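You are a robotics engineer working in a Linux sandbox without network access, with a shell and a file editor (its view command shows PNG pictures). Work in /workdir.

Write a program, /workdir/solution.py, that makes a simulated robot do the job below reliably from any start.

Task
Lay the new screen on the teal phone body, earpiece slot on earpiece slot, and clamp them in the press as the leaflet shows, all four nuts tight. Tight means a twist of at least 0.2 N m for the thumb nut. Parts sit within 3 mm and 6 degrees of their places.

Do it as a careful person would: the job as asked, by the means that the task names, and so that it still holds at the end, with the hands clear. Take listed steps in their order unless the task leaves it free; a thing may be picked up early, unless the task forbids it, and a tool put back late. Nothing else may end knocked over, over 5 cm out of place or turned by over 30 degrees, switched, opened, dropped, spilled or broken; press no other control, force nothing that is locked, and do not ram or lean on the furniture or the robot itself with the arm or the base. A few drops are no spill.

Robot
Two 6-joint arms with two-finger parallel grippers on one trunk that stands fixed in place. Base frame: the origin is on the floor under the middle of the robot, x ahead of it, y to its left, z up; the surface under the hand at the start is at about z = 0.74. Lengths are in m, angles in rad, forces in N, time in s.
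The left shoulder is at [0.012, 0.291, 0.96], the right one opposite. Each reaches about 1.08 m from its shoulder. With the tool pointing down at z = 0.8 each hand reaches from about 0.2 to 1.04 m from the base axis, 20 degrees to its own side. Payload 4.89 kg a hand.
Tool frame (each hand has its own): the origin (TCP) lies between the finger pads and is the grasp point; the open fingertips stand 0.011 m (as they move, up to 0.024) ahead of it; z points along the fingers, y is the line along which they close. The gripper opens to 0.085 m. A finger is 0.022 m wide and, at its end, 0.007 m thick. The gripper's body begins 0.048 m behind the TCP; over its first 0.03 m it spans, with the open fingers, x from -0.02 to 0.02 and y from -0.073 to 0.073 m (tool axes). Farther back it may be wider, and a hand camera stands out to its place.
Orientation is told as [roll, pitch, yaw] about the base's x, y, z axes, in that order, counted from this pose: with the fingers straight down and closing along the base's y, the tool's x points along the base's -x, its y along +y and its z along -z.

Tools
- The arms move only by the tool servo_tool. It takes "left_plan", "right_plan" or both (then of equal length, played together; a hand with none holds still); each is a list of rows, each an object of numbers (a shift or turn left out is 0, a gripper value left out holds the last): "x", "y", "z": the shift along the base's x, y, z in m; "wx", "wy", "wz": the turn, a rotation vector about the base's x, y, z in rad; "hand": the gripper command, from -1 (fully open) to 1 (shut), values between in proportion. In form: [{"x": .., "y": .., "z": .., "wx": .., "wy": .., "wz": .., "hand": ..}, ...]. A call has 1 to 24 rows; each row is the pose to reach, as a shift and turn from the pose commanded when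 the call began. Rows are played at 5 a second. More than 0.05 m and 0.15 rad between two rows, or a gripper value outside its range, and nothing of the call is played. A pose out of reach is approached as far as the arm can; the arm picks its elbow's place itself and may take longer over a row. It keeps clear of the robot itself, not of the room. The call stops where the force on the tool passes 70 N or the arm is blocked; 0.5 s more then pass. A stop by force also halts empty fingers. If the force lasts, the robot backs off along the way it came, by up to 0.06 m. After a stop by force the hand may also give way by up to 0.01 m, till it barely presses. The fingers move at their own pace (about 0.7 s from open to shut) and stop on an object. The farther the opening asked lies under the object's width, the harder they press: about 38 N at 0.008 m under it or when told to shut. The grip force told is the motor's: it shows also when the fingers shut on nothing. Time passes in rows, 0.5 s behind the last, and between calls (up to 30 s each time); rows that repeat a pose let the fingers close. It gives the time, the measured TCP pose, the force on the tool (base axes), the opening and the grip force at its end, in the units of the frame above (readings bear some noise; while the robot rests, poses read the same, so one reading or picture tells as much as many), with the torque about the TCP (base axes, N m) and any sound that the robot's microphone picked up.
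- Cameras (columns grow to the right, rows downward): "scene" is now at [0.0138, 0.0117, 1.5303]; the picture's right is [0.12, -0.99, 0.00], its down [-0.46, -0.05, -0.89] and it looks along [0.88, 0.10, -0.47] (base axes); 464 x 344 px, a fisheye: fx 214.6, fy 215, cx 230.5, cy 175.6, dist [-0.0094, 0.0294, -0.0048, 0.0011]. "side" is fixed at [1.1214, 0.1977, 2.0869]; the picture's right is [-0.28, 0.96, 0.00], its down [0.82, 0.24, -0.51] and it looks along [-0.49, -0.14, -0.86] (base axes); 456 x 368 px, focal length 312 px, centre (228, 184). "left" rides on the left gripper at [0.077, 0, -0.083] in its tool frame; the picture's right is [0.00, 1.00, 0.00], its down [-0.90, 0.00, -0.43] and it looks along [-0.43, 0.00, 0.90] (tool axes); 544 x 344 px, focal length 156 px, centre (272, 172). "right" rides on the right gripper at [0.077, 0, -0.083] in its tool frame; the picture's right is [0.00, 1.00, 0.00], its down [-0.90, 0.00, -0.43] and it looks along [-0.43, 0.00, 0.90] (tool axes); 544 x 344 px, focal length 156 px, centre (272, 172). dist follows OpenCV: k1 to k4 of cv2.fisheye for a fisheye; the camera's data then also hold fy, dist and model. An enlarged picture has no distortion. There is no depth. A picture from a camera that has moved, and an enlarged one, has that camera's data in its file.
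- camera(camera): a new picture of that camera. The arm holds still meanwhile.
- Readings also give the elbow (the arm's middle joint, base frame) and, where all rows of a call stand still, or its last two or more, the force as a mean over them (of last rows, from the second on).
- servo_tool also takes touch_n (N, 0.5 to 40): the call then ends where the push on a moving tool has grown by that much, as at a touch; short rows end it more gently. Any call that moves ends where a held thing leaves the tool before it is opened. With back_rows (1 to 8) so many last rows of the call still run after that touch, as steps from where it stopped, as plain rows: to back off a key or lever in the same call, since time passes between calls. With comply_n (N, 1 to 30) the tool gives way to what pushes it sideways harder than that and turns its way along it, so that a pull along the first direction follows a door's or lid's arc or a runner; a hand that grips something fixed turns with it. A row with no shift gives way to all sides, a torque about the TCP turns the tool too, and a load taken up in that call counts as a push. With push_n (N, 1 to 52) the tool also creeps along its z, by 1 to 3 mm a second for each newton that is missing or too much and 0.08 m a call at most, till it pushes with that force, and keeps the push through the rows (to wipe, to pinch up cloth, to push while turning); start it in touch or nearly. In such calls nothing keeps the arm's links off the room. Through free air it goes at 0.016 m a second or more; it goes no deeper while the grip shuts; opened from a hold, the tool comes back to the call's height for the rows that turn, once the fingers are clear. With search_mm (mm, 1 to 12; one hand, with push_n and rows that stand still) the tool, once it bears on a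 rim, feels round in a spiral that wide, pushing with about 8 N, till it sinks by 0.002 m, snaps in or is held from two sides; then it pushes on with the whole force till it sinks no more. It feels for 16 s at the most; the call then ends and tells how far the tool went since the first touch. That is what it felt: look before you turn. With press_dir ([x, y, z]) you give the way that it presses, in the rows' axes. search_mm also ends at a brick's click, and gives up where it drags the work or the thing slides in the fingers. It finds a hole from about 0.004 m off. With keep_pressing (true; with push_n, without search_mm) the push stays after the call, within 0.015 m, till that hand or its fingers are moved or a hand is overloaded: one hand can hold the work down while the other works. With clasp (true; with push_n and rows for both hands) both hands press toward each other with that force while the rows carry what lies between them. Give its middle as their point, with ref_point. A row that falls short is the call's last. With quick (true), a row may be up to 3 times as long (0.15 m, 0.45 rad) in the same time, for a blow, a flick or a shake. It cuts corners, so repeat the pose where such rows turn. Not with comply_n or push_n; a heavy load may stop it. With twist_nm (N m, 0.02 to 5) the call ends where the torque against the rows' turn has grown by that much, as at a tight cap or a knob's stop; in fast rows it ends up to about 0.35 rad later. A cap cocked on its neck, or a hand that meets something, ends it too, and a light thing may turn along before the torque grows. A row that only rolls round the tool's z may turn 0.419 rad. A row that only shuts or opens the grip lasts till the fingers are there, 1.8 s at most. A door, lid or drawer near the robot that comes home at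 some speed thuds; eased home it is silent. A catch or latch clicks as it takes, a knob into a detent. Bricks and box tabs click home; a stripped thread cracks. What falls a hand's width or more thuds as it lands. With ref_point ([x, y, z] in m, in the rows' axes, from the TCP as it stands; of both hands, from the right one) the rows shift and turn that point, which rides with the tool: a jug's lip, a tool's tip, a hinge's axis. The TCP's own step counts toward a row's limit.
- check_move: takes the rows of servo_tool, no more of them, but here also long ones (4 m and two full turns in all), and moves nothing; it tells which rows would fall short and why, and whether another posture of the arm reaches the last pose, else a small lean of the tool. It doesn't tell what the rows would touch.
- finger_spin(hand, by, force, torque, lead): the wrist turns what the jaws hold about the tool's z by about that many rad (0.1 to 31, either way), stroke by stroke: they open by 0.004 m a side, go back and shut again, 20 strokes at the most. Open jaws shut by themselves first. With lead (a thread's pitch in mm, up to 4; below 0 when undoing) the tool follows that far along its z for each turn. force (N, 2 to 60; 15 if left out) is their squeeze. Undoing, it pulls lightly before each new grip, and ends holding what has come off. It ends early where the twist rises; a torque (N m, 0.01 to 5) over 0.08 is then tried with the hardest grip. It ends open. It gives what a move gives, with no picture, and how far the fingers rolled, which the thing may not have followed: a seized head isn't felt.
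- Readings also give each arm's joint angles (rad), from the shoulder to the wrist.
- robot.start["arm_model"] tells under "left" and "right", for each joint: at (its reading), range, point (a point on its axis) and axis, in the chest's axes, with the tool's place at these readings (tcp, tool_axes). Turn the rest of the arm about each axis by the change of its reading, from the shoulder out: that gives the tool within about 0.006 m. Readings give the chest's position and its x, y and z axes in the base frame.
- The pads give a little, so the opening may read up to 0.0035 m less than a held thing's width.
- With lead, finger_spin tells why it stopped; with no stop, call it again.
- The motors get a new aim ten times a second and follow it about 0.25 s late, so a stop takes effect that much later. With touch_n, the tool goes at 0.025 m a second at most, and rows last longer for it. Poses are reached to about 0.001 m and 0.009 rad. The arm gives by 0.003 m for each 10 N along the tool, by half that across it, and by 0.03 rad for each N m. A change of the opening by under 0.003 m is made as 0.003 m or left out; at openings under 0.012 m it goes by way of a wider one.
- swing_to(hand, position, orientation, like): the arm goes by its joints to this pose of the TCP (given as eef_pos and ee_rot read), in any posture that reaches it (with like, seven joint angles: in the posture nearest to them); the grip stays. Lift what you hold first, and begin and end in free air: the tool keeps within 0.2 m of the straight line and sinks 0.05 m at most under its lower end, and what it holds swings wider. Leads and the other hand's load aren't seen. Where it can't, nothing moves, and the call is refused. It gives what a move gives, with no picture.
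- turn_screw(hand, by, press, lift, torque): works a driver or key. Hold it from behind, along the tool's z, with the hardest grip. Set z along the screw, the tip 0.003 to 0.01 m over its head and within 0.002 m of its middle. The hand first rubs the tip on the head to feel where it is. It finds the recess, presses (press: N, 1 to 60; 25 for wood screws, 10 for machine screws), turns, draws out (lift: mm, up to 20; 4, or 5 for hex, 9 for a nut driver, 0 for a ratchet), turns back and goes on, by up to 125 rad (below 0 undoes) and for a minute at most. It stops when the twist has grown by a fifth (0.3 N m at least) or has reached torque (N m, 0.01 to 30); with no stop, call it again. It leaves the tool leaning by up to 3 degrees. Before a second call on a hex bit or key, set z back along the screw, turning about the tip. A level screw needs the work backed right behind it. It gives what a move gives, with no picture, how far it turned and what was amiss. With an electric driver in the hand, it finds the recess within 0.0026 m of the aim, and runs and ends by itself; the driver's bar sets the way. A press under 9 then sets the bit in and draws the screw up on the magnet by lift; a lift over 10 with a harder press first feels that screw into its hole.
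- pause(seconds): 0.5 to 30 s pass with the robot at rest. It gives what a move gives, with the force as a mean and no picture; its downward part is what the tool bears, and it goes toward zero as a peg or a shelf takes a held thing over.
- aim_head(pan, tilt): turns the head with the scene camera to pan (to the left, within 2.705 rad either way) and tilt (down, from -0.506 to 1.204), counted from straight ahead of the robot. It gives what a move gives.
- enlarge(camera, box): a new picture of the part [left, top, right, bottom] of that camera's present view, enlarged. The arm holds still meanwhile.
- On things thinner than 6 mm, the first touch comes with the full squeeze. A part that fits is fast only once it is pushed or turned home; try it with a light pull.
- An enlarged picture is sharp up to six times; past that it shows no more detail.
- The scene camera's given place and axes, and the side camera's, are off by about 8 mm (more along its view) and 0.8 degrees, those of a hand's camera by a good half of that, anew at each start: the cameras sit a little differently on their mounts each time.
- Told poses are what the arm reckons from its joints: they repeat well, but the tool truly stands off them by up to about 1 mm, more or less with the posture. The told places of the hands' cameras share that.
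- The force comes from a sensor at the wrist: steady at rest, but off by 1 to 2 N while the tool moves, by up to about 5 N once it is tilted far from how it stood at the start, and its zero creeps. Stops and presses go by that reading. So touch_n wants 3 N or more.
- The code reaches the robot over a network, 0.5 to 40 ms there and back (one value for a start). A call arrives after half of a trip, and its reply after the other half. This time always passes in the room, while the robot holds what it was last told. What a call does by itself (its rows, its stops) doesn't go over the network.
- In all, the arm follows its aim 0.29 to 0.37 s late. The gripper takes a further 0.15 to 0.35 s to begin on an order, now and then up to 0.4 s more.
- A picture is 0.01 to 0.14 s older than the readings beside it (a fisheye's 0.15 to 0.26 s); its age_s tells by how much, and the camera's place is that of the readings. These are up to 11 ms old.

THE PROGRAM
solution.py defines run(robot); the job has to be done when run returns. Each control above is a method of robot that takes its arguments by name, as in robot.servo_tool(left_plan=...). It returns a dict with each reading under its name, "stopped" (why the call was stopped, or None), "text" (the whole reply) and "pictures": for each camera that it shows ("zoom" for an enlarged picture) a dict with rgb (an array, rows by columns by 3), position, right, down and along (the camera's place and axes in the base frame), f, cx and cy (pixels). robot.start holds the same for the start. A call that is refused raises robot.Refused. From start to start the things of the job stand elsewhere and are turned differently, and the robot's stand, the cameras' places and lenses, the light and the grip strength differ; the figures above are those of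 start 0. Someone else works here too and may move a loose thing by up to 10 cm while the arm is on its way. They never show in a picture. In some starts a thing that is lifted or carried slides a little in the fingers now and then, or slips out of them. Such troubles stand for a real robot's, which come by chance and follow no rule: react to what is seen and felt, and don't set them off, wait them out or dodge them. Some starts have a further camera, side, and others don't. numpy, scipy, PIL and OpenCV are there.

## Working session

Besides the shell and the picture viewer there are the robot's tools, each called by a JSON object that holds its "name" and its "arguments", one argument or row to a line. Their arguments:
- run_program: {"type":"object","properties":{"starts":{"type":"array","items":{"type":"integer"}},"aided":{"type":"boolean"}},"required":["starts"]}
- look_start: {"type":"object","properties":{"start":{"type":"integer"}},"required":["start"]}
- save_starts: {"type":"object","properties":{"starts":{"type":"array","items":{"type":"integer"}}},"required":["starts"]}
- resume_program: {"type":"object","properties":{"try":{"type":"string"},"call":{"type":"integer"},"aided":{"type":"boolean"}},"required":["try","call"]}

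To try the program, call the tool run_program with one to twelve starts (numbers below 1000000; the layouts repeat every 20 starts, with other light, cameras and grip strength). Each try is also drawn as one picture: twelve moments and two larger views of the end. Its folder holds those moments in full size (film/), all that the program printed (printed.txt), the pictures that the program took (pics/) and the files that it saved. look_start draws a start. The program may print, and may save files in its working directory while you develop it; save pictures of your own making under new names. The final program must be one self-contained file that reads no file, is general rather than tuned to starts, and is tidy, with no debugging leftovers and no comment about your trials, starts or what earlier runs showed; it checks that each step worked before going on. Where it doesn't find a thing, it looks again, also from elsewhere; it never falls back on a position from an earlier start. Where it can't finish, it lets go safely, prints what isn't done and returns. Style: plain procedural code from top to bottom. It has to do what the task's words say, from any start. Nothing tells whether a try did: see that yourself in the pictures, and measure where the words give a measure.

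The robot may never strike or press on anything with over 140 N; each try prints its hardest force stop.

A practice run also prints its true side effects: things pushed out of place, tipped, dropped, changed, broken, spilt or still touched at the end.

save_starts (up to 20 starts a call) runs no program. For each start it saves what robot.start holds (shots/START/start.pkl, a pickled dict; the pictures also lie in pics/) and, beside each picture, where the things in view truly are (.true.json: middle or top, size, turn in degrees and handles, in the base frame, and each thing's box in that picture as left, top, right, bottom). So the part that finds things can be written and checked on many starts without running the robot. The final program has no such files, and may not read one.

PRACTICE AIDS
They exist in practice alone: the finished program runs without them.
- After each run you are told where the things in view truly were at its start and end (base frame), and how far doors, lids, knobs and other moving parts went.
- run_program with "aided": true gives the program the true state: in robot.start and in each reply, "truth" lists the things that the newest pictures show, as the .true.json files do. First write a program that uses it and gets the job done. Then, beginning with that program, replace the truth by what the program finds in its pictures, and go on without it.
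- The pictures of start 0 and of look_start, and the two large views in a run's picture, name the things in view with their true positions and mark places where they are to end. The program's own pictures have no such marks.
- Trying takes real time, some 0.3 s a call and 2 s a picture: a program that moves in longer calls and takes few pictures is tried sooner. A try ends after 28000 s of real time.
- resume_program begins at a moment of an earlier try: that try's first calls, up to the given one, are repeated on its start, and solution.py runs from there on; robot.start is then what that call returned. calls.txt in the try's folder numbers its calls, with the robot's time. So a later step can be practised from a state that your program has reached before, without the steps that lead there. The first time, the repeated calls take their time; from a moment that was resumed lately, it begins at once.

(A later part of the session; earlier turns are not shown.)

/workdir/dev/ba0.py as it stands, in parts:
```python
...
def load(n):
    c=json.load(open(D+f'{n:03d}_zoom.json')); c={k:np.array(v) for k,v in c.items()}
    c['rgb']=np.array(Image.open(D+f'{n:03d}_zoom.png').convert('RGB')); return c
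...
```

View /workdir/m1.png

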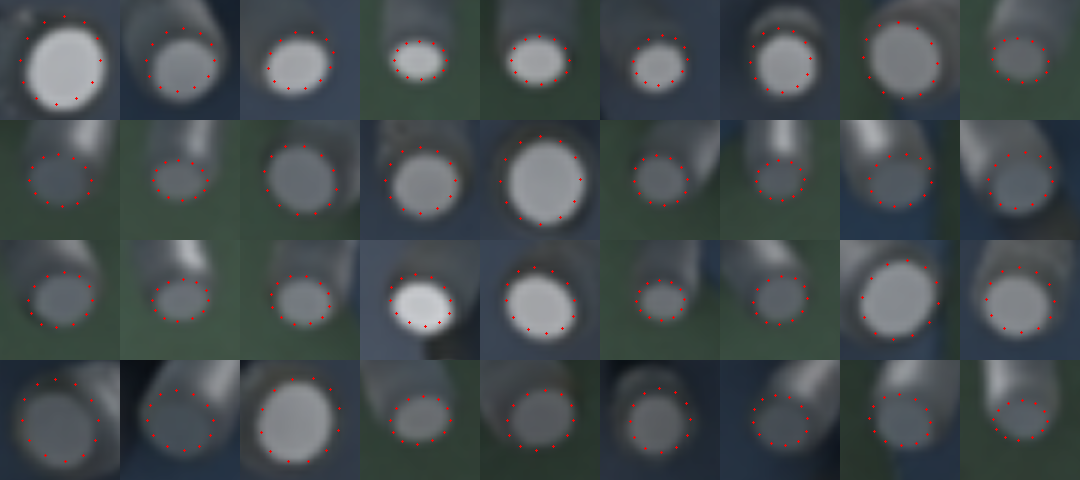

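```bash
cd /workdir; ls; ls src dev runs; cat src/a_head.py; cat src/b_vision.py
```

```text
dev
m1.png
m2.png
m_scene.png
pics
runs
shots
solution.py
src
start0
summ.py
dev:
ba0.py
colstat.py
common.py
lib0.py
mont.py
t_cal.py
t_det.py
t_nut.py
t_prof.py
vis0.py
walls.py

runs:
002_start0
003_start0
004_start0
005_start20
005_start21
005_start22
005_start23
005_start24
005_start25
005_start26
005_start27
005_start28
005_start29
005_start30
005_start31

src:
a_head.py
b_vision.py
"""Lay a new screen on a phone body and clamp both in the screen press.

The right arm does the work and finds everything with its hand camera.
A pose is a 4 x 4 matrix. A part's origin is the middle of its underside and
its x runs along its length, toward the earpiece on the body and the screen.
"""
import cv2
import numpy as np
from scipy import fft
from scipy.optimize import least_squares
from scipy.spatial.transform import Rotation

# Length, width and height of the parts.
SIZE = {
    "base": (0.160, 0.116, 0.014),
    "bed": (0.124, 0.059, 0.004),
    "body": (0.124, 0.059, 0.007),
    "screen": (0.121, 0.056, 0.002),
    "pad": (0.124, 0.059, 0.004),
    "plate": (0.124, 0.059, 0.006),
    "sleeve": (0.016, 0.016, 0.023),
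    "bar": (0.110, 0.018, 0.008),
    "nut": (0.026, 0.026, 0.014),
}
LAYERS = ("bed", "body", "screen", "pad", "plate")
BORE = {"sleeve": 0.0035, "nut": 0.003}
STUDS = ((0.040, 0.0445), (-0.040, -0.0445), (0.040, -0.0445), (-0.040, 0.0445))
STUD_TOP = 0.053
REST_HEIGHT = 0.016

# Ranges of log(red / green), log(blue / green) and log brightness, after a
# white balance on the green mat.
COLOUR = {
    "mat": ((-0.30, -0.11), (-0.29, -0.11), (-0.9, 0.5)),
    "wood": ((0.10, 0.55), (-0.45, -0.15), (-1.0, 0.5)),
    "paper": ((-0.08, 0.12), (-0.15, 0.08), (-0.1, 2.0)),
    "orange": ((0.12, 0.50), (-1.20, -0.35), (-0.3, 2.0)),
    "base": ((-0.40, -0.07), (0.06, 0.36), (-1.2, 0.6)),
    "bed": ((0.50, 1.40), (-0.45, 0.10), (-1.6, 0.6)),
    "body": ((-1.20, -0.22), (-0.12, 0.20), (-1.6, 0.6)),
    "screen": ((-0.32, 0.08), (-0.06, 0.30), (-2.6, -0.15)),
    "pad": ((-0.12, 0.32), (-1.50, -0.50), (-0.6, 2.0)),
    "plate": ((-0.14, 0.08), (-0.09, 0.14), (-0.15, 2.0)),
    "sleeve": ((-0.08, 0.10), (-0.14, 0.08), (0.0, 2.0)),
    "bar": ((-0.20, 0.12), (-0.07, 0.20), (-2.6, -0.15)),
    "nut": ((-0.12, 0.42), (-1.50, -0.40), (-0.5, 2.0)),
    "nut in glare": ((-0.14, 0.13), (-0.70, -0.10), (0.40, 2.0)),
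}

# Mixes of red, green and blue that are higher on a part than around it.
CONTRAST = {"base": (0.0, -1.5, 1.5), "bed": (1.0, -1.0, 0.0), "pad": (0.5, 0.5, -1.0),
            "body": (-1.5, 0.75, 0.75)}

# What the program has learnt about the bench so far.
bench = {"table": 0.74, "mount": np.zeros(6), "white": np.zeros(3)}


# ---------------------------------------------------------------- geometry

def pose(position, rotation=(0.0, 0.0, 0.0)):
    """Pose from a position and a rotation vector."""
    matrix = np.eye(4)
    matrix[:3, :3] = Rotation.from_rotvec(rotation).as_matrix()
    matrix[:3, 3] = position
    return matrix


def flat_pose(x, y, z, yaw=0.0):
    return pose((x, y, z), (0.0, 0.0, yaw))


def apply(matrix, points):
    return np.asarray(points, float) @ matrix[:3, :3].T + matrix[:3, 3]


def inverse(matrix):
    return np.linalg.inv(matrix)


def yaw_of(matrix):
    return np.arctan2(matrix[1, 0], matrix[0, 0])


def wrap(angle, period=2 * np.pi):
    return (angle + period / 2) % period - period / 2


def apart(a, b):
    """Level distance between two poses."""
    return np.linalg.norm(a[:2, 3] - b[:2, 3])


def fingertip(opening):
    """How far the fingertips stand ahead of the TCP at this opening."""
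    return np.sqrt(0.06 ** 2 - (opening / 2 - 0.0055) ** 2) - 0.0359


# ------------------------------------------------------------------ vision

def told_camera(picture):
    matrix = pose(picture["position"])
    matrix[:3, :3] = np.column_stack([picture[k] for k in ("right", "down", "along")])
    return matrix


def true_camera(view, mount=None):
    mount = bench["mount"] if mount is None else mount
    return view["camera"] @ pose(mount[:3], mount[3:])


def project(view, points, mount=None):
    local = apply(inverse(true_camera(view, mount)), points)
    return local[..., :2] / np.maximum(local[..., 2:], 1e-3) * view["f"] + view["centre"]


def make_view(picture, opening):
    camera = told_camera(picture)
    return {"rgb": cv2.GaussianBlur(picture["rgb"].astype(np.float32), (0, 0), 0.7),
            "camera": camera, "tool": camera @ inverse(bench["camera"]), "opening": opening,
            "f": picture["f"], "centre": np.array([picture["cx"], picture["cy"]]) - 0.5}


def sample(view, pixels):
    pixels = np.clip(pixels, -9, 9999).astype(np.float32)
    return cv2.remap(view["rgb"], pixels[..., 0], pixels[..., 1], cv2.INTER_LINEAR,
                     borderMode=cv2.BORDER_REPLICATE)


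def visible(view, points, margin=0.001):
    """Which points are in the picture and not behind the gripper."""
    pixels = project(view, points)
    height, width = view["rgb"].shape[:2]
    seen = np.all((pixels > 3) & (pixels < (width - 4, height - 4)), axis=-1)
    to_tool = inverse(view["tool"])
    eye = apply(to_tool, true_camera(view)[:3, 3])
    ray = apply(to_tool, points) - eye
    for side in (0.012, 0.0, -0.012):
        share = (side - eye[0]) / np.minimum(ray[..., 0], -1e-6)
        out = np.abs(eye[1] + share * ray[..., 1]) - view["opening"] / 2
        back = fingertip(view["opening"]) - eye[2] - share * ray[..., 2]
        finger = (back > -margin) & (out > -margin) & (out < 0.009 + margin + 0.6 * back)
        seen &= ~((share < 1) & (finger | (back > 0.04)))
    return seen


def tones(rgb):
    logs = np.log(rgb + 4.0)
    red, green, blue = logs[..., 0], logs[..., 1], logs[..., 2]
    return np.stack([red - green, blue - green, green], axis=-1) - bench["white"]


def likeness(tone, colour):
    """How well each tone fits a colour, from 0 to 1."""
    low, high = np.array(COLOUR[colour]).T
    inside = np.minimum(tone - low, high - tone) / (0.06, 0.06, 0.3)
    like = np.clip(inside + 0.5, 0, 1).min(axis=-1).astype(np.float32)
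    return np.maximum(like, likeness(tone, "nut in glare")) if colour == "nut" else like


def balance_white(view):
    """Take the colour cast and the brightness from the green mat."""
    tone = (tones(view["rgb"]) + bench["white"]).reshape(-1, 3)
    green = tone[(tone[:, 0] < -0.1) & (tone[:, 1] < -0.06) & (tone[:, 2] > 3.7)]
    if len(green) < 500:
        return False
    bench["white"] = np.median(green, axis=0) + (0.2, 0.2, 0.0)
    return True


def plan_view(view, middle, half, z, step):
    """The picture laid onto a level plane: points, tones and what is seen."""
    xs = np.arange(-half[0], half[0], step) + middle[0]
    ys = np.arange(-half[1], half[1], step) + middle[1]
    points = np.stack(np.broadcast_arrays(xs[:, None], ys[None, :], z), axis=-1)
    return points, tones(sample(view, project(view, points))), visible(view, points, 0.003)


def patches(kind, x, y):
    """A part's looks from above, as (mask, colour, weight) over part coordinates."""
    length, width, _ = SIZE[kind]
    if kind in BORE:
        radius = np.hypot(x, y)
        ring = (radius > BORE[kind] + 0.0008) & (radius < width / 2 - 0.0008)
        around = (radius > width / 2 + 0.0015) & (radius < width / 2 + 0.005)
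        return [(ring, kind, 1.0), (around, kind, -0.8), (radius < 0.002, kind, -0.35)]
    edge = np.maximum(np.abs(x) - length / 2, np.abs(y) - width / 2)
    if kind == "body":
        battery = (np.abs(x + 0.008) < 0.024) & (np.abs(y) < 0.017)
        chip = (np.abs(x - 0.035) < 0.007) & (np.abs(y - 0.011) < 0.007)
        frame = (edge < -0.006) & (np.abs(x + 0.008) > 0.032) & ~chip
        return [(battery, "screen", 0.35), (chip, "orange", 0.35), (frame, "plate", 0.45),
                (battery, "plate", -0.3), (frame, "screen", -0.3), (battery, "orange", -0.4),
                (edge < 0, "wood", -0.4)]
    ends = np.abs(x) > length / 2
    around = (edge > 0.002) & (edge < 0.007)
    return [(edge < -0.001, kind, 1.0), (around & ends, kind, -0.5), (around & ~ends, kind, -0.6)]


def detect(view, kind, middle, half, floor):
    """Places where a level part may lie on this floor, as (score, pose), best first."""
    length, width, height = SIZE[kind]
    step = 0.001 if kind in BORE else 0.002 if kind == "bar" else 0.003
    cells = int((np.hypot(length, width) / 2 + 0.008) / step)
    points, tone, seen = plan_view(view, middle, np.add(half, cells * step), floor + height, step)
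    x, y = np.mgrid[cells:-cells - 1:-1, cells:-cells - 1:-1] * step
    shape = [fft.next_fast_len(n, True) for n in seen.shape]
    spectra = {colour: fft.rfft2(likeness(tone, colour) * seen, shape)
               for _, colour, _ in patches(kind, x, y)}
    spectra["unseen"] = fft.rfft2((~seen).astype(np.float32), shape)
    points = points[cells:-cells, cells:-cells]
    yaws = [0.0] if kind in BORE else np.radians(np.arange(0, 360 if kind == "body" else 180, 5))
    scores = []
    for yaw in yaws:
        kernels = {colour: np.zeros(x.shape, np.float32) for colour in spectra}
        along, across = x * np.cos(yaw) + y * np.sin(yaw), y * np.cos(yaw) - x * np.sin(yaw)
        for mask, colour, weight in patches(kind, along, across):
            kernels[colour] += weight * mask / mask.sum()
            kernels["unseen"] += 0.5 * min(weight, 0) * mask / mask.sum()
        total = sum(spectra[colour] * fft.rfft2(kernels[colour], shape) for colour in spectra)
        scores.append(fft.irfft2(total, shape)[2 * cells:seen.shape[0], 2 * cells:seen.shape[1]])
    scores = np.array(scores)
    best, found = scores.max(axis=0), []
    while best.max() > 0.35 and len(found) < 12:
        i, j = np.unravel_index(best.argmax(), best.shape)
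        found.append((best[i, j], flat_pose(*points[i, j, :2], floor, yaws[scores[:, i, j].argmax()])))
        local = np.abs(apply(inverse(found[-1][1]), points))
        best[(local[..., 0] < 0.7 * length + 0.006) & (local[..., 1] < 0.7 * width + 0.004)] = 0
    return found


def outline(kind, place, eye):
    """Points on a part's visible rims and their outward normals, in its own frame."""
    length, width, height = SIZE[kind]
    if kind in BORE:
        turn = np.linspace(0, 2 * np.pi, 40, endpoint=False)
        out = np.column_stack([np.cos(turn), np.sin(turn), 0 * turn])
        rim = width / 2 - (0.0003 if kind == "nut" else 0.0)
        points = np.vstack([out * rim, out[::2] * BORE[kind]]) + (0, 0, height)
        return points, np.vstack([out, -out[::2]])
    corner = 0.002 if kind in ("base", "bar") else 0.006
    points, normals = [], []
    for axis, (extent, span) in enumerate(((length, width), (width, length))):
        for sign in (-1, 1):
            for offset in np.linspace(corner - span / 2, span / 2 - corner, max(12, int(span / 0.003))):
                points.append(np.r_[np.roll([sign * extent / 2, offset], axis), height])
                normals.append(np.r_[np.roll([sign, 0], axis), 0.0])
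    points, normals = np.array(points), np.array(normals)
    if kind == "base":
        points[:, 2] -= 0.0008
    elif kind != "plate":
        facing = np.sum((apply(inverse(place), eye) - points) * normals, axis=1) > 0
        points[facing, 2] = 0.0
    return points, normals


def find_edges(view, kind, place, reach):
    """Edges within reach of a part's outline: model points, pixels, normals, scales."""
    eye = true_camera(view)[:3, 3]
    points, normals = outline(kind, place, eye)
    keep = visible(view, apply(place, points))
    points, normals = points[keep], normals[keep]
    if not len(points):
        return points, np.zeros((0, 2)), np.zeros((0, 2)), np.zeros(0)
    pixels = project(view, apply(place, points))
    along = project(view, apply(place, points + 1e-4 * np.cross((0, 0, 1), normals))) - pixels
    along /= np.linalg.norm(along, axis=1, keepdims=True)
    out = along[:, ::-1] * (1, -1)
    outward = np.sum((project(view, apply(place, points + 1e-4 * normals)) - pixels) * out, axis=1)
    out *= np.sign(outward)[:, None]
    scale = view["f"] / apply(inverse(true_camera(view)), apply(place, points))[:, 2]
    window = np.maximum(reach * scale, 1.5)[:, None]
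    steps = np.arange(-int(window.max() + 4) * 2, int(window.max() + 4) * 2 + 1) * 0.5
    line = pixels[:, None] + steps[None, :, None] * out[:, None]
    rgb = np.mean([sample(view, line + k * along[:, None]) for k in (-1.5, 0, 1.5)], axis=0)
    drop = np.roll(rgb, 1, axis=1) - np.roll(rgb, -1, axis=1)
    drop /= np.exp([bench["white"][0], 0.0, bench["white"][1]])
    slope = drop @ CONTRAST[kind] if kind in CONTRAST else np.linalg.norm(drop, axis=2)
    slope = np.maximum(slope, 0)
    before, after = np.roll(slope, 1, axis=1), np.roll(slope, -1, axis=1)
    like = likeness(tones(rgb), kind)
    inside = np.maximum(np.roll(like, 3, axis=1), np.roll(like, 5, axis=1))
    outside = np.roll(like, -5, axis=1)
    score = slope / (slope + 12) * (0.15 + inside) * (1 - 0.4 * outside)
    score *= (slope >= before) & (slope > after) & (slope > 3) & (np.abs(steps) < window)
    score *= np.exp(-0.7 * (steps / window) ** 2)
    rows, best = np.arange(len(points)), score.argmax(axis=1)
    left, peak, right = before[rows, best], slope[rows, best], after[rows, best]
    shift = steps[best] + 0.25 * (left - right) / np.minimum(left - 2 * peak + right, -1e-6)
    good = score[rows, best] > 0.06
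    return points[good], (pixels + shift[:, None] * out)[good], out[good], scale[good]


def edge_errors(view, place, edges, mount=None):
    """Distances, in mm, between an outline and the edges found for it."""
    points, pixels, out, scale = edges
    return np.sum((project(view, apply(place, points), mount) - pixels) * out, axis=1) / scale * 1000


def fit(view, kind, place, slack, reach=0.004):
    """Refine a part's pose on the edges in a picture.

    slack is how far it may be off along and about its own axes. Returns the pose
    and the share of the visible outline that has an edge right on it.
    """
    slack = np.array(slack, float)
    free = np.flatnonzero(slack)

    def moved(values):
        change = np.zeros(6)
        change[free] = values * slack[free]
        return place @ pose(change[:3], change[3:])

    values = np.zeros(len(free))
    for window in (reach, reach / 2, 0.001, 0.0006):
        edges = find_edges(view, kind, moved(values), window)
        if len(edges[0]) < 12:
            return place, 0.0
        values = least_squares(
            lambda v: np.r_[edge_errors(view, moved(v), edges) / (window * 200), v],
            values, loss="cauchy", xtol=1e-4).x
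    fitted = moved(values)
    points, _ = outline(kind, fitted, true_camera(view)[:3, 3])
    expected = max(visible(view, apply(fitted, points)).sum(), 0.6 * len(points))
    tolerance = np.maximum(0.45, 600 / edges[3])
    return fitted, np.sum(np.abs(edge_errors(view, fitted, edges)) < tolerance) / expected
```

```bash
cd /workdir; cat solution.py; cat dev/common.py; cat dev/t_det.py; cat dev/t_cal.py; cat dev/lib0.py; cat dev/walls.py; cat dev/mont.py
```

```text
import numpy as np, json
from PIL import Image
from scipy.spatial.transform import Rotation as Rot
R0=np.diag([-1.,1,-1])
def pose(r,h):
    return np.array(r[h+'_eef_pos']), Rot.from_euler('xyz',r[h+'_ee_rot'])
class S: pass
def go(robot,h,p,rot,hand=None,step=0.04,**kw):
    p=np.array(p,float)
    if not isinstance(rot,Rot): rot=Rot.from_euler('z',rot)
    for it in range(2):
        p0,r0=pose(S.r,h)
        d=p-p0; w=(rot*r0.inv()).as_rotvec()
        n=max(1,int(np.ceil(max(np.linalg.norm(d)/step,np.linalg.norm(w)/0.14))))
        if it and np.linalg.norm(d)<0.0005 and np.linalg.norm(w)<0.004: break
        done=0
        while done<n:
            k=min(24,n-done)
            rows=[]
            for i in range(1,k+1):
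                row=dict(zip(['x','y','z','wx','wy','wz'],map(float,np.r_[d,w]*i/n)))
                if hand is not None: row['hand']=hand
                rows.append(row)
            S.r=robot.servo_tool(**{h+'_plan':rows},**kw)
            done+=k
            if S.r['stopped']: print('STOP',S.r['stopped']); return S.r
    return S.r
def proj(c,P):
    d=np.array(P)-c['position']
    z=d@c['along']
    return np.array([c['cx']+c['f']*(d@c['right'])/z, c['cy']+c['f']*(d@c['down'])/z])
def zoom(robot,h,P,half):
    p,r=pose(S.r,h); R=r.as_matrix()@R0
    c=dict(position=p+R@[0.077,0,-0.083],right=R@[0,1,0],down=R@[-0.9027,0,-0.4303],along=R@[-0.4303,0,0.9027],f=156.3,cx=272,cy=172)
    u=proj(c,P)
    box=[int(max(0,u[0]-half*1.58)),int(max(0,u[1]-half)),int(min(544,u[0]+half*1.58)),int(min(344,u[1]+half))]
    return robot.enlarge(camera=h,box=box)['pictures']['zoom']
import pickle
def run(robot):
    S.r=robot.start
    T={}
    def note(r):
        for t in r.get('truth',[]): T[(t['name'],tuple(np.round(t['centre'],2)))]=t
    note(S.r)
    out=[]
    def keep(tag,r):
        note(r)
        for k,p in r['pictures'].items(): out.append((tag,k,p,r.get('truth')))
    go(robot,'left',[0.45,0.42,1.08],0)
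    go(robot,'right',[0.58,-0.25,1.08],0)
    keep('wide',robot.camera(camera='right'))
    B=[t for t in T.values() if t['name']=='press base'][0]; b=np.array(B['centre'])
    for dx,dy in [(-0.14,-0.2),(-0.14,0.15),(0.02,0.15),(0.02,-0.2)]:
        p=np.array([b[0]+dx,b[1]+dy,1.02])
        d=p[:2]-[0.06,-0.42]; n=np.linalg.norm(d)
        if n>0.85: p[:2]=[0.06,-0.42]+d*0.85/n
        go(robot,'right',p,0)
        keep('survey',robot.enlarge(camera='right',box=[136,40,408,212]))
    for name,half in [('press base',80),('silicone bed',70),('bare phone body',70),('new screen',70),('soft pad',70),('pressure plate',70),('clamp bar',70),('stop sleeve',30),('thumb nut',30)]:
        t=[t for t in T.values() if t['name']==name][0]
        c=np.array(t['centre']); yaw=np.radians(t['yaw'])
        if name=='clamp bar': yaw=(yaw+np.pi)%np.pi-np.pi/2
        elif half==30: yaw=0
        elif name in('soft pad','pressure plate'): yaw=-((-yaw)%np.pi)
        else: yaw=yaw%np.pi
        p=np.r_[c[:2],0.83 if name!='press base' else 0.85]
        d=p[:2]-[0.06,-0.42]; n=np.linalg.norm(d)
        if n>0.9: p[:2]=[0.06,-0.42]+d*0.9/n
        p[1]=max(p[1],-0.53)
        go(robot,'right',np.r_[p[:2],0.86],yaw)
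        go(robot,'right',p,yaw)
        z=zoom(robot,'right',c,half); out.append((name,'zoom',z,[t]))
        go(robot,'right',np.r_[p[:2],0.86],yaw)
    pickle.dump((out,list(T.values())),open('data.pkl','wb'))
import pickle, json, glob, time, sys
from PIL import Image
exec(''.join(open(f).read() for f in sorted(glob.glob('/workdir/src/[ab]_*.py'))))
np.set_printoptions(precision=4,suppress=True,linewidth=170)
bench['camera']=pose([0.077,0,-0.083]); bench['camera'][:3,:3]=np.c_[[0,1,0],[-0.9027,0,-0.4303],[-0.4303,0,0.9027]]
NAME={'press base':'base','silicone bed':'bed','bare phone body':'body','new screen':'screen','soft pad':'pad','pressure plate':'plate','clamp bar':'bar','stop sleeve':'sleeve','thumb nut':'nut'}
def tpose(t): return flat_pose(*t['centre'][:2],t['foot_top_z'][0],np.radians(t['yaw']+(90 if t['name']=='clamp bar' else 0)))
def loadpic(f):
    c={k:np.array(v) for k,v in json.load(open(f+'.json')).items()}; c['rgb']=np.array(Image.open(f+'.png').convert('RGB')); return c
def draw(view,kind,place,im=None,up=1,col=(255,0,255)):
    if im is None: im=cv2.resize(view['rgb'].astype(np.uint8),None,fx=up,fy=up,interpolation=cv2.INTER_CUBIC)
    P,_=outline(kind,place,true_camera(view)[:3,3])
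    for u in (project(view,apply(place,P))+0.5)*up-0.5:
        if abs(u).max()<5000: cv2.circle(im,(int(u[0]*8),int(u[1]*8)),6,col,-1,cv2.LINE_AA,3)
    return im
from common import *
for s in range(20,32):
    out,T=pickle.load(open(f'/workdir/runs/005_start{s}/data.pkl','rb'))
    T=[t for t in T if t['name'] in NAME]
    balance_white(make_view(out[0][2],0.085))
    b=[t for t in T if t['name']=='press base'][0]['centre']
    line=f'{s}: '; t0=time.time()
    for kind in SIZE:
        tr=[tpose(t) for t in T if NAME[t['name']]==kind]; best=[0]*len(tr); fp=[]
        for o in out[1:5]:
            v=make_view(o[2],0.085)
            for sc,p in detect(v,kind,np.array([b[0]-0.05,b[1]-0.03]),(0.25,0.4),tr[0][2,3]):
                d=[apart(p,q) for q in tr]; k=np.argmin(d)
                if d[k]<0.02 and (kind in BORE or abs(wrap(yaw_of(p)-yaw_of(tr[k]),np.pi*(2 if kind=='body' else 1)))<0.15): best[k]=max(best[k],sc)
                else: fp.append((round(float(sc),2),round(p[0,3]-b[0],2),round(p[1,3]-b[1],2)))
        line+=f"{kind} {min(best):.2f}"+(f" FP{tuple(map(float,max(fp)))}" if fp else '')+' | '
    print(line,round(time.time()-t0))
from common import *
D='/workdir/runs/004_start0/pics/'
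balance_white(make_view(loadpic('/workdir/shots/0/pics/000_right'),0.085))
views=[make_view(loadpic(D+f'{n:03d}_zoom'),0.085) for n in (16,19,23,26,30,34,37,41,44)]
places=[]
for v in views:
    sc,p=detect(v,'base',np.array([.85,-.183]),(0.03,0.03),0.74)[0]
    p,q=fit(v,'base',p,(.01,.01,.01,0.02,0.02,.1),0.006); places.append(p); print(round(sc,2),round(q,2),p[:3,3],np.degrees(yaw_of(p)))
edges=[find_edges(v,'base',p,0.0008) for v,p in zip(views,places)]
p0=places[0]
def P(x): return flat_pose(p0[0,3]+x[6],p0[1,3]+x[7],0.74,yaw_of(p0)+x[8])@pose([0,0,0.014])@pose([0,0,0],[x[9],x[10],0])@pose([0,0,-0.014])
for it in range(2):
  for free_size in (0,1):
    def res(x):
        out=[]
        for v,e in zip(views,edges):
            e=(e[0]*[1+x[11]*free_size,1+x[12]*free_size,1],)+e[1:]
            out.append(edge_errors(v,P(x),e,x[:6]))
        return np.concatenate(out)/0.2
    s=least_squares(res,np.zeros(13),loss='cauchy',x_scale=1e-3); print(s.x,np.median(abs(s.fun))*0.2)
  bench['mount']=s.x[:6]
  edges=[find_edges(v,'base',P(s.x),0.0008) for v in views]
SIZE['base']=(0.16*(1+s.x[11]),0.116*(1+s.x[12]),0.014)
ims=[]
for v in views:
    p,q=fit(v,'base',P(s.x),(.005,.005,0,0,0,.05)); print(round(q,2),(p[:3,3]-P(s.x)[:3,3])*1000,np.degrees(yaw_of(p)))
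    row=[]
    for st in STUDS:
        c=apply(p,[*st,STUD_TOP]); u=project(v,c)
        M=np.array([[6,0,60-6*u[0]],[0,6,60-6*u[1]]]); im=cv2.warpAffine(v['rgb'].astype(np.uint8),M,(120,120),flags=cv2.INTER_CUBIC)
        for a in np.linspace(0,6.28,12,endpoint=False):
            w=(project(v,c+0.0022*np.array([np.cos(a),np.sin(a),0]))-u)*6+60; cv2.circle(im,(int(w[0]+.5),int(w[1]+.5)),1,(255,0,0),-1)
        row.append(im)
    ims.append(np.vstack(row))
Image.fromarray(np.hstack(ims)).save('../m1.png')
SIZE['base']=(0.16,0.116,0.014)
ims=[]
for v in views:
    p=P(s.x); e=find_edges(v,'base',p,0.0012); r=-edge_errors(v,p,e); eye=apply(inverse(p),true_camera(v)[:3,3]); line=''
    for ax,sg in ((0,1),(0,-1),(1,1),(1,-1)):
        m=abs(e[0][:,ax]-sg*SIZE['base'][ax]/2)<1e-6
        if m.sum()>3: line+=f" | face {1000*(sg*eye[ax]-SIZE['base'][ax]/2):5.0f} r {np.median(r[m]):5.2f} sd {np.std(r[m]):.2f}"
    print(line)
import numpy as np, json
from PIL import Image
from scipy.spatial.transform import Rotation as Rot
R0=np.diag([-1.,1,-1])
def pose(r,h):
    return np.array(r[h+'_eef_pos']), Rot.from_euler('xyz',r[h+'_ee_rot'])
class S: pass
def go(robot,h,p,rot,hand=None,step=0.04,**kw):
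    p=np.array(p,float)
    if not isinstance(rot,Rot): rot=Rot.from_euler('z',rot)
    for it in range(2):
        p0,r0=pose(S.r,h)
        d=p-p0; w=(rot*r0.inv()).as_rotvec()
        n=max(1,int(np.ceil(max(np.linalg.norm(d)/step,np.linalg.norm(w)/0.14))))
        if it and np.linalg.norm(d)<0.0005 and np.linalg.norm(w)<0.004: break
        done=0
        while done<n:
            k=min(24,n-done)
            rows=[]
            for i in range(1,k+1):
                row=dict(zip(['x','y','z','wx','wy','wz'],map(float,np.r_[d,w]*i/n)))
                if hand is not None: row['hand']=hand
                rows.append(row)
            S.r=robot.servo_tool(**{h+'_plan':rows},**kw)
            done+=k
            if S.r['stopped']: print('STOP',S.r['stopped']); return S.r
    return S.r
def proj(c,P):
    d=np.array(P)-c['position']
    z=d@c['along']
    return np.array([c['cx']+c['f']*(d@c['right'])/z, c['cy']+c['f']*(d@c['down'])/z])
def zoom(robot,h,P,half):
    p,r=pose(S.r,h); R=r.as_matrix()@R0
    c=dict(position=p+R@[0.077,0,-0.083],right=R@[0,1,0],down=R@[-0.9027,0,-0.4303],along=R@[-0.4303,0,0.9027],f=156.3,cx=272,cy=172)
    u=proj(c,P)
    box=[int(max(0,u[0]-half*1.58)),int(max(0,u[1]-half)),int(min(544,u[0]+half*1.58)),int(min(344,u[1]+half))]
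    return robot.enlarge(camera=h,box=box)['pictures']['zoom']
import sys,json,glob; sys.path.insert(0,'dev')
from vis0 import *
for s in range(20):
    st=pickle.load(open(f'shots/{s}/start.pkl','rb'))
    c=st['pictures']['right']
    o=ortho(c,0.35,0.8,-0.85,0.3,0.74,0.002).astype(float)+1
    brown=(o[...,0]>1.25*o[...,2])&(o[...,0]>1.12*o[...,1])&(o[...,0]>45)
    col=brown.sum(0); edge=0.3-0.002*np.max(np.where(col>25)[0])
    seen={}
    for f in sorted(glob.glob(f'shots/{s}/pics/*.true.json')):
        for t in json.load(open(f))['things']: seen[(t['name'],tuple(t['centre']))]=t
    wall=edge-0.016; L=[]
    for t in seen.values():
        x,y=t['centre'][:2]; d=np.hypot(x-.06,y+.42); phi=np.arctan2(y+.42,x-.06)-np.arcsin(.134/d); r=np.sqrt(d*d-.134**2)-.1
        m=-.42+r*np.sin(phi)-0.07-wall
        if m<0.03: L.append(f"{t['name'].split()[-1]}({x},{y},{t['yaw']}) m={m:.3f}")
        if d>0.9: L.append(f"{t['name'].split()[-1]}({x},{y}) FAR {d:.3f}")
    print(s,round(edge,3),'; '.join(L))
import sys, numpy as np
from PIL import Image, ImageDraw
out=sys.argv[1]; cols=int(sys.argv[2]); fs=sys.argv[3:]
ims=[Image.open(f).convert('RGB') for f in fs]
w=max(i.width for i in ims); h=max(i.height for i in ims)
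rows=(len(ims)+cols-1)//cols
M=Image.new('RGB',(w*cols,h*rows))
for k,(i,f) in enumerate(zip(ims,fs)):
    ImageDraw.Draw(i).text((2,2),f.split('/')[-1],fill=(255,255,0))
    M.paste(i,((k%cols)*w,(k//cols)*h))
M.save(out)
```

View /workdir/start0/pics/000_scene.png

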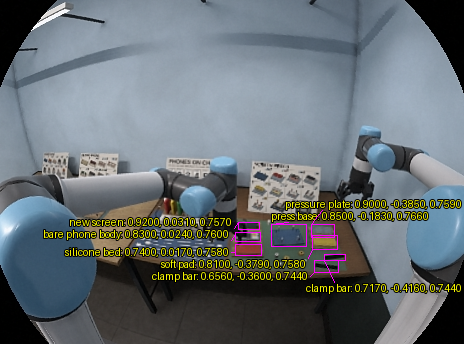

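View /workdir/start0/pics/000_side.png

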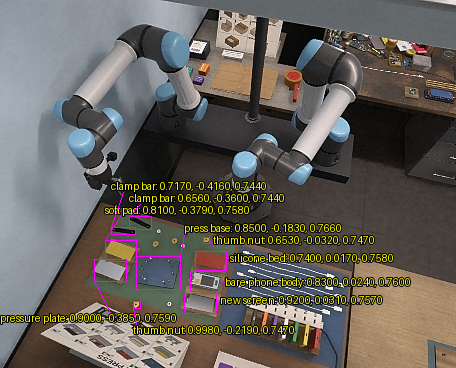

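```bash
cd /workdir; python3 -c "
import pickle,json
st=pickle.load(open('shots/0/start.pkl','rb'))
print(st.keys())
print(json.dumps(st['arm_model']['right'],default=lambda o:o.tolist()))
print(st['text'][:1500])
"; python3 -c "
import json
t=json.load(open('/workdir/shots/0/pics/000_side.true.json'))
for x in t['things']: print(x)
" | cut -c1-260; ls runs/005_start20; cat runs/005_start20/printed.txt | head -30
```

```text
dict_keys(['stopped', 'text', 't', 'left_eef_pos', 'left_ee_rot', 'left_ft_force', 'left_ft_torque', 'left_grip_width', 'left_grasp_force', 'left_joint angles', 'left_elbow', 'right_eef_pos', 'right_ee_rot', 'right_ft_force', 'right_ft_torque', 'right_grip_width', 'right_grasp_force', 'right_joint angles', 'right_elbow', 'chest position', 'chest axes', 'head pan, tilt', 'pictures', 'arm_model'])
{"at": [-0.1501, 0.27855, 0.0, 1.38998, 1.66888, 1.57289, -0.1508], "range": [[-2.96706, 2.96706], [-1.65806, 1.95477], [0.0, 0.0], [0.03491, 2.86234], [-1.15192, 4.76475], [-2.96706, 2.96706], [-3.05433, 3.05433]], "point": [[0.06, -0.42, 0.0], [0.0806, -0.2836, 0.0], [0.0806, -0.2836, 0.0], [0.1766, -0.4306, 0.4086], [0.5624, -0.4889, 0.3704], [0.5814, -0.3634, 0.3704], [0.6802, -0.3785, 0.2704]], "axis": [[0.0, 0.0, 1.0], [0.1496, 0.9887, 0.0], [0.0, 0.0, 0.0], [0.1496, 0.9887, 0.0], [-0.1496, -0.9887, 0.0], [-0.9887, 0.1496, -0.0003], [0.0, -0.0021, -1.0]], "slides": [false, false, false, false, false, false, false], "tcp": [0.6802, -0.3788, 0.1283], "tool_axes": [[-1.0, -0.0006, 0.0], [-0.0006, 1.0, -0.0021], [0.0, -0.0021, -1.0]]}
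t: 0.0
left_eef_pos: [0.5522, 0.0956, 0.9918]
left_ee_rot: [0.0, 0.0, 0.0]
left_ft_force: [0.0, 0.0, 0.0]
left_ft_torque: [0.0, 0.0, 0.0]
left_grip_width: 0.0853
left_grasp_force: 0.0
left_joint angles: [0.354, 0.255, 0.0, 1.674, 1.929, 1.571, 0.354]
left_elbow: [0.1581, 0.3763, 1.3708]
right_eef_pos: [0.6804, -0.3785, 1.0884]
right_ee_rot: [-0.002, 0.0, 0.002]
right_ft_force: [0.0, 0.0, 0.0]
right_ft_torque: [0.0, 0.0, 0.0]
right_grip_width: 0.0853
right_grasp_force: 0.1
right_joint angles: [-0.15, 0.279, 0.0, 1.389, 1.669, 1.573, -0.15]
right_elbow: [0.1769, -0.43, 1.369]
chest position: [0.0001, 0.0001, 0.9599]
chest axes: [[1.0, 0.0004, 0.0], [-0.0004, 1.0, 0.0], [0.0, 0.0, 1.0]]
head pan, tilt: [0.117, 0.485]
{'name': 'press base', 'centre': [0.85, -0.183, 0.766], 'size': [0.16, 0.116, 0.053], 'yaw': -82.0, 'tilt': 0, 'foot_top_z': [0.74, 0.793], 'box': [136, 256, 180, 289]}
{'name': 'silicone bed', 'centre': [0.74, 0.017, 0.758], 'size': [0.124, 0.059, 0.004], 'yaw': -86.0, 'tilt': 0, 'foot_top_z': [0.756, 0.76], 'box': [195, 251, 226, 270]}
{'name': 'bare phone body', 'centre': [0.83, 0.024, 0.76], 'size': [0.124, 0.059, 0.007], 'yaw': -86.0, 'tilt': 0, 'foot_top_z': [0.756, 0.763], 'box': [190, 271, 221, 291]}
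{'name': 'new screen', 'centre': [0.92, 0.031, 0.757], 'size': [0.121, 0.056, 0.002], 'yaw': -86.0, 'tilt': 0, 'foot_top_z': [0.756, 0.758], 'box': [184, 293, 216, 313]}
{'name': 'soft pad', 'centre': [0.81, -0.379, 0.758], 'size': [0.124, 0.059, 0.004], 'yaw': -93.0, 'tilt': 0, 'foot_top_z': [0.756, 0.76], 'box': [105, 240, 136, 261]}
{'name': 'pressure plate', 'centre': [0.9, -0.385, 0.759], 'size': [0.124, 0.059, 0.006], 'yaw': -93.0, 'tilt': 0, 'foot_top_z': [0.756, 0.762], 'box': [94, 259, 126, 281]}
{'name': 'clamp bar', 'centre': [0.656, -0.36, 0.744], 'size': [0.018, 0.11, 0.008], 'yaw': 170.0, 'tilt': 0, 'foot_top_z': [0.74, 0.748], 'box': [129, 216, 151, 229]}
{'name': 'clamp bar', 'centre': [0.717, -0.416, 0.744], 'size': [0.018, 0.11, 0.008], 'yaw': 7.0, 'tilt': 0, 'foot_top_z': [0.74, 0.748], 'box': [111, 227, 135, 234]}
{'name': 'stop sleeve', 'centre': [0.713, -0.121, 0.751], 'size': [0.016, 0.016, 0.023], 'yaw': -172.0, 'tilt': 0, 'foot_top_z': [0.74, 0.763]}
{'name': 'stop sleeve', 'centre': [0.656, -0.13, 0.751], 'size': [0.016, 0.016, 0.023], 'yaw': -125.0, 'tilt': 0, 'foot_top_z': [0.74, 0.763]}
{'name': 'stop sleeve', 'centre': [0.679, -0.252, 0.751], 'size': [0.016, 0.016, 0.023], 'yaw': 78.0, 'tilt': 0, 'foot_top_z': [0.74, 0.763]}
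{'name': 'stop sleeve', 'centre': [0.959, -0.087, 0.751], 'size': [0.016, 0.016, 0.023], 'yaw': -86.0, 'tilt': 0, 'foot_top_z': [0.74, 0.763]}
{'name': 'thumb nut', 'centre': [0.653, -0.032, 0.747], 'size': [0.026, 0.026, 0.014], 'yaw': -108.0, 'tilt': 0, 'foot_top_z': [0.74, 0.754], 'box': [203, 237, 209, 243]}
{'name': 'thumb nut', 'centre': [0.998, -0.219, 0.747], 'size': [0.026, 0.026, 0.014], 'yaw': 161.0, 'tilt': 0, 'foot_top_z': [0.74, 0.754], 'box': [133, 301, 140, 308]}
{'name': 'thumb nut', 'centre': [0.699, -0.168, 0.747], 'size': [0.026, 0.026, 0.014], 'yaw': -17.0, 'tilt': 0, 'foot_top_z': [0.74, 0.754]}
{'name': 'thumb nut', 'centre': [0.736, -0.244, 0.747], 'size': [0.026, 0.026, 0.014], 'yaw': -5.0, 'tilt': 0, 'foot_top_z': [0.74, 0.754]}
calls.txt
data.pkl
film
film.png
pics
printed.txt
solution.py
```

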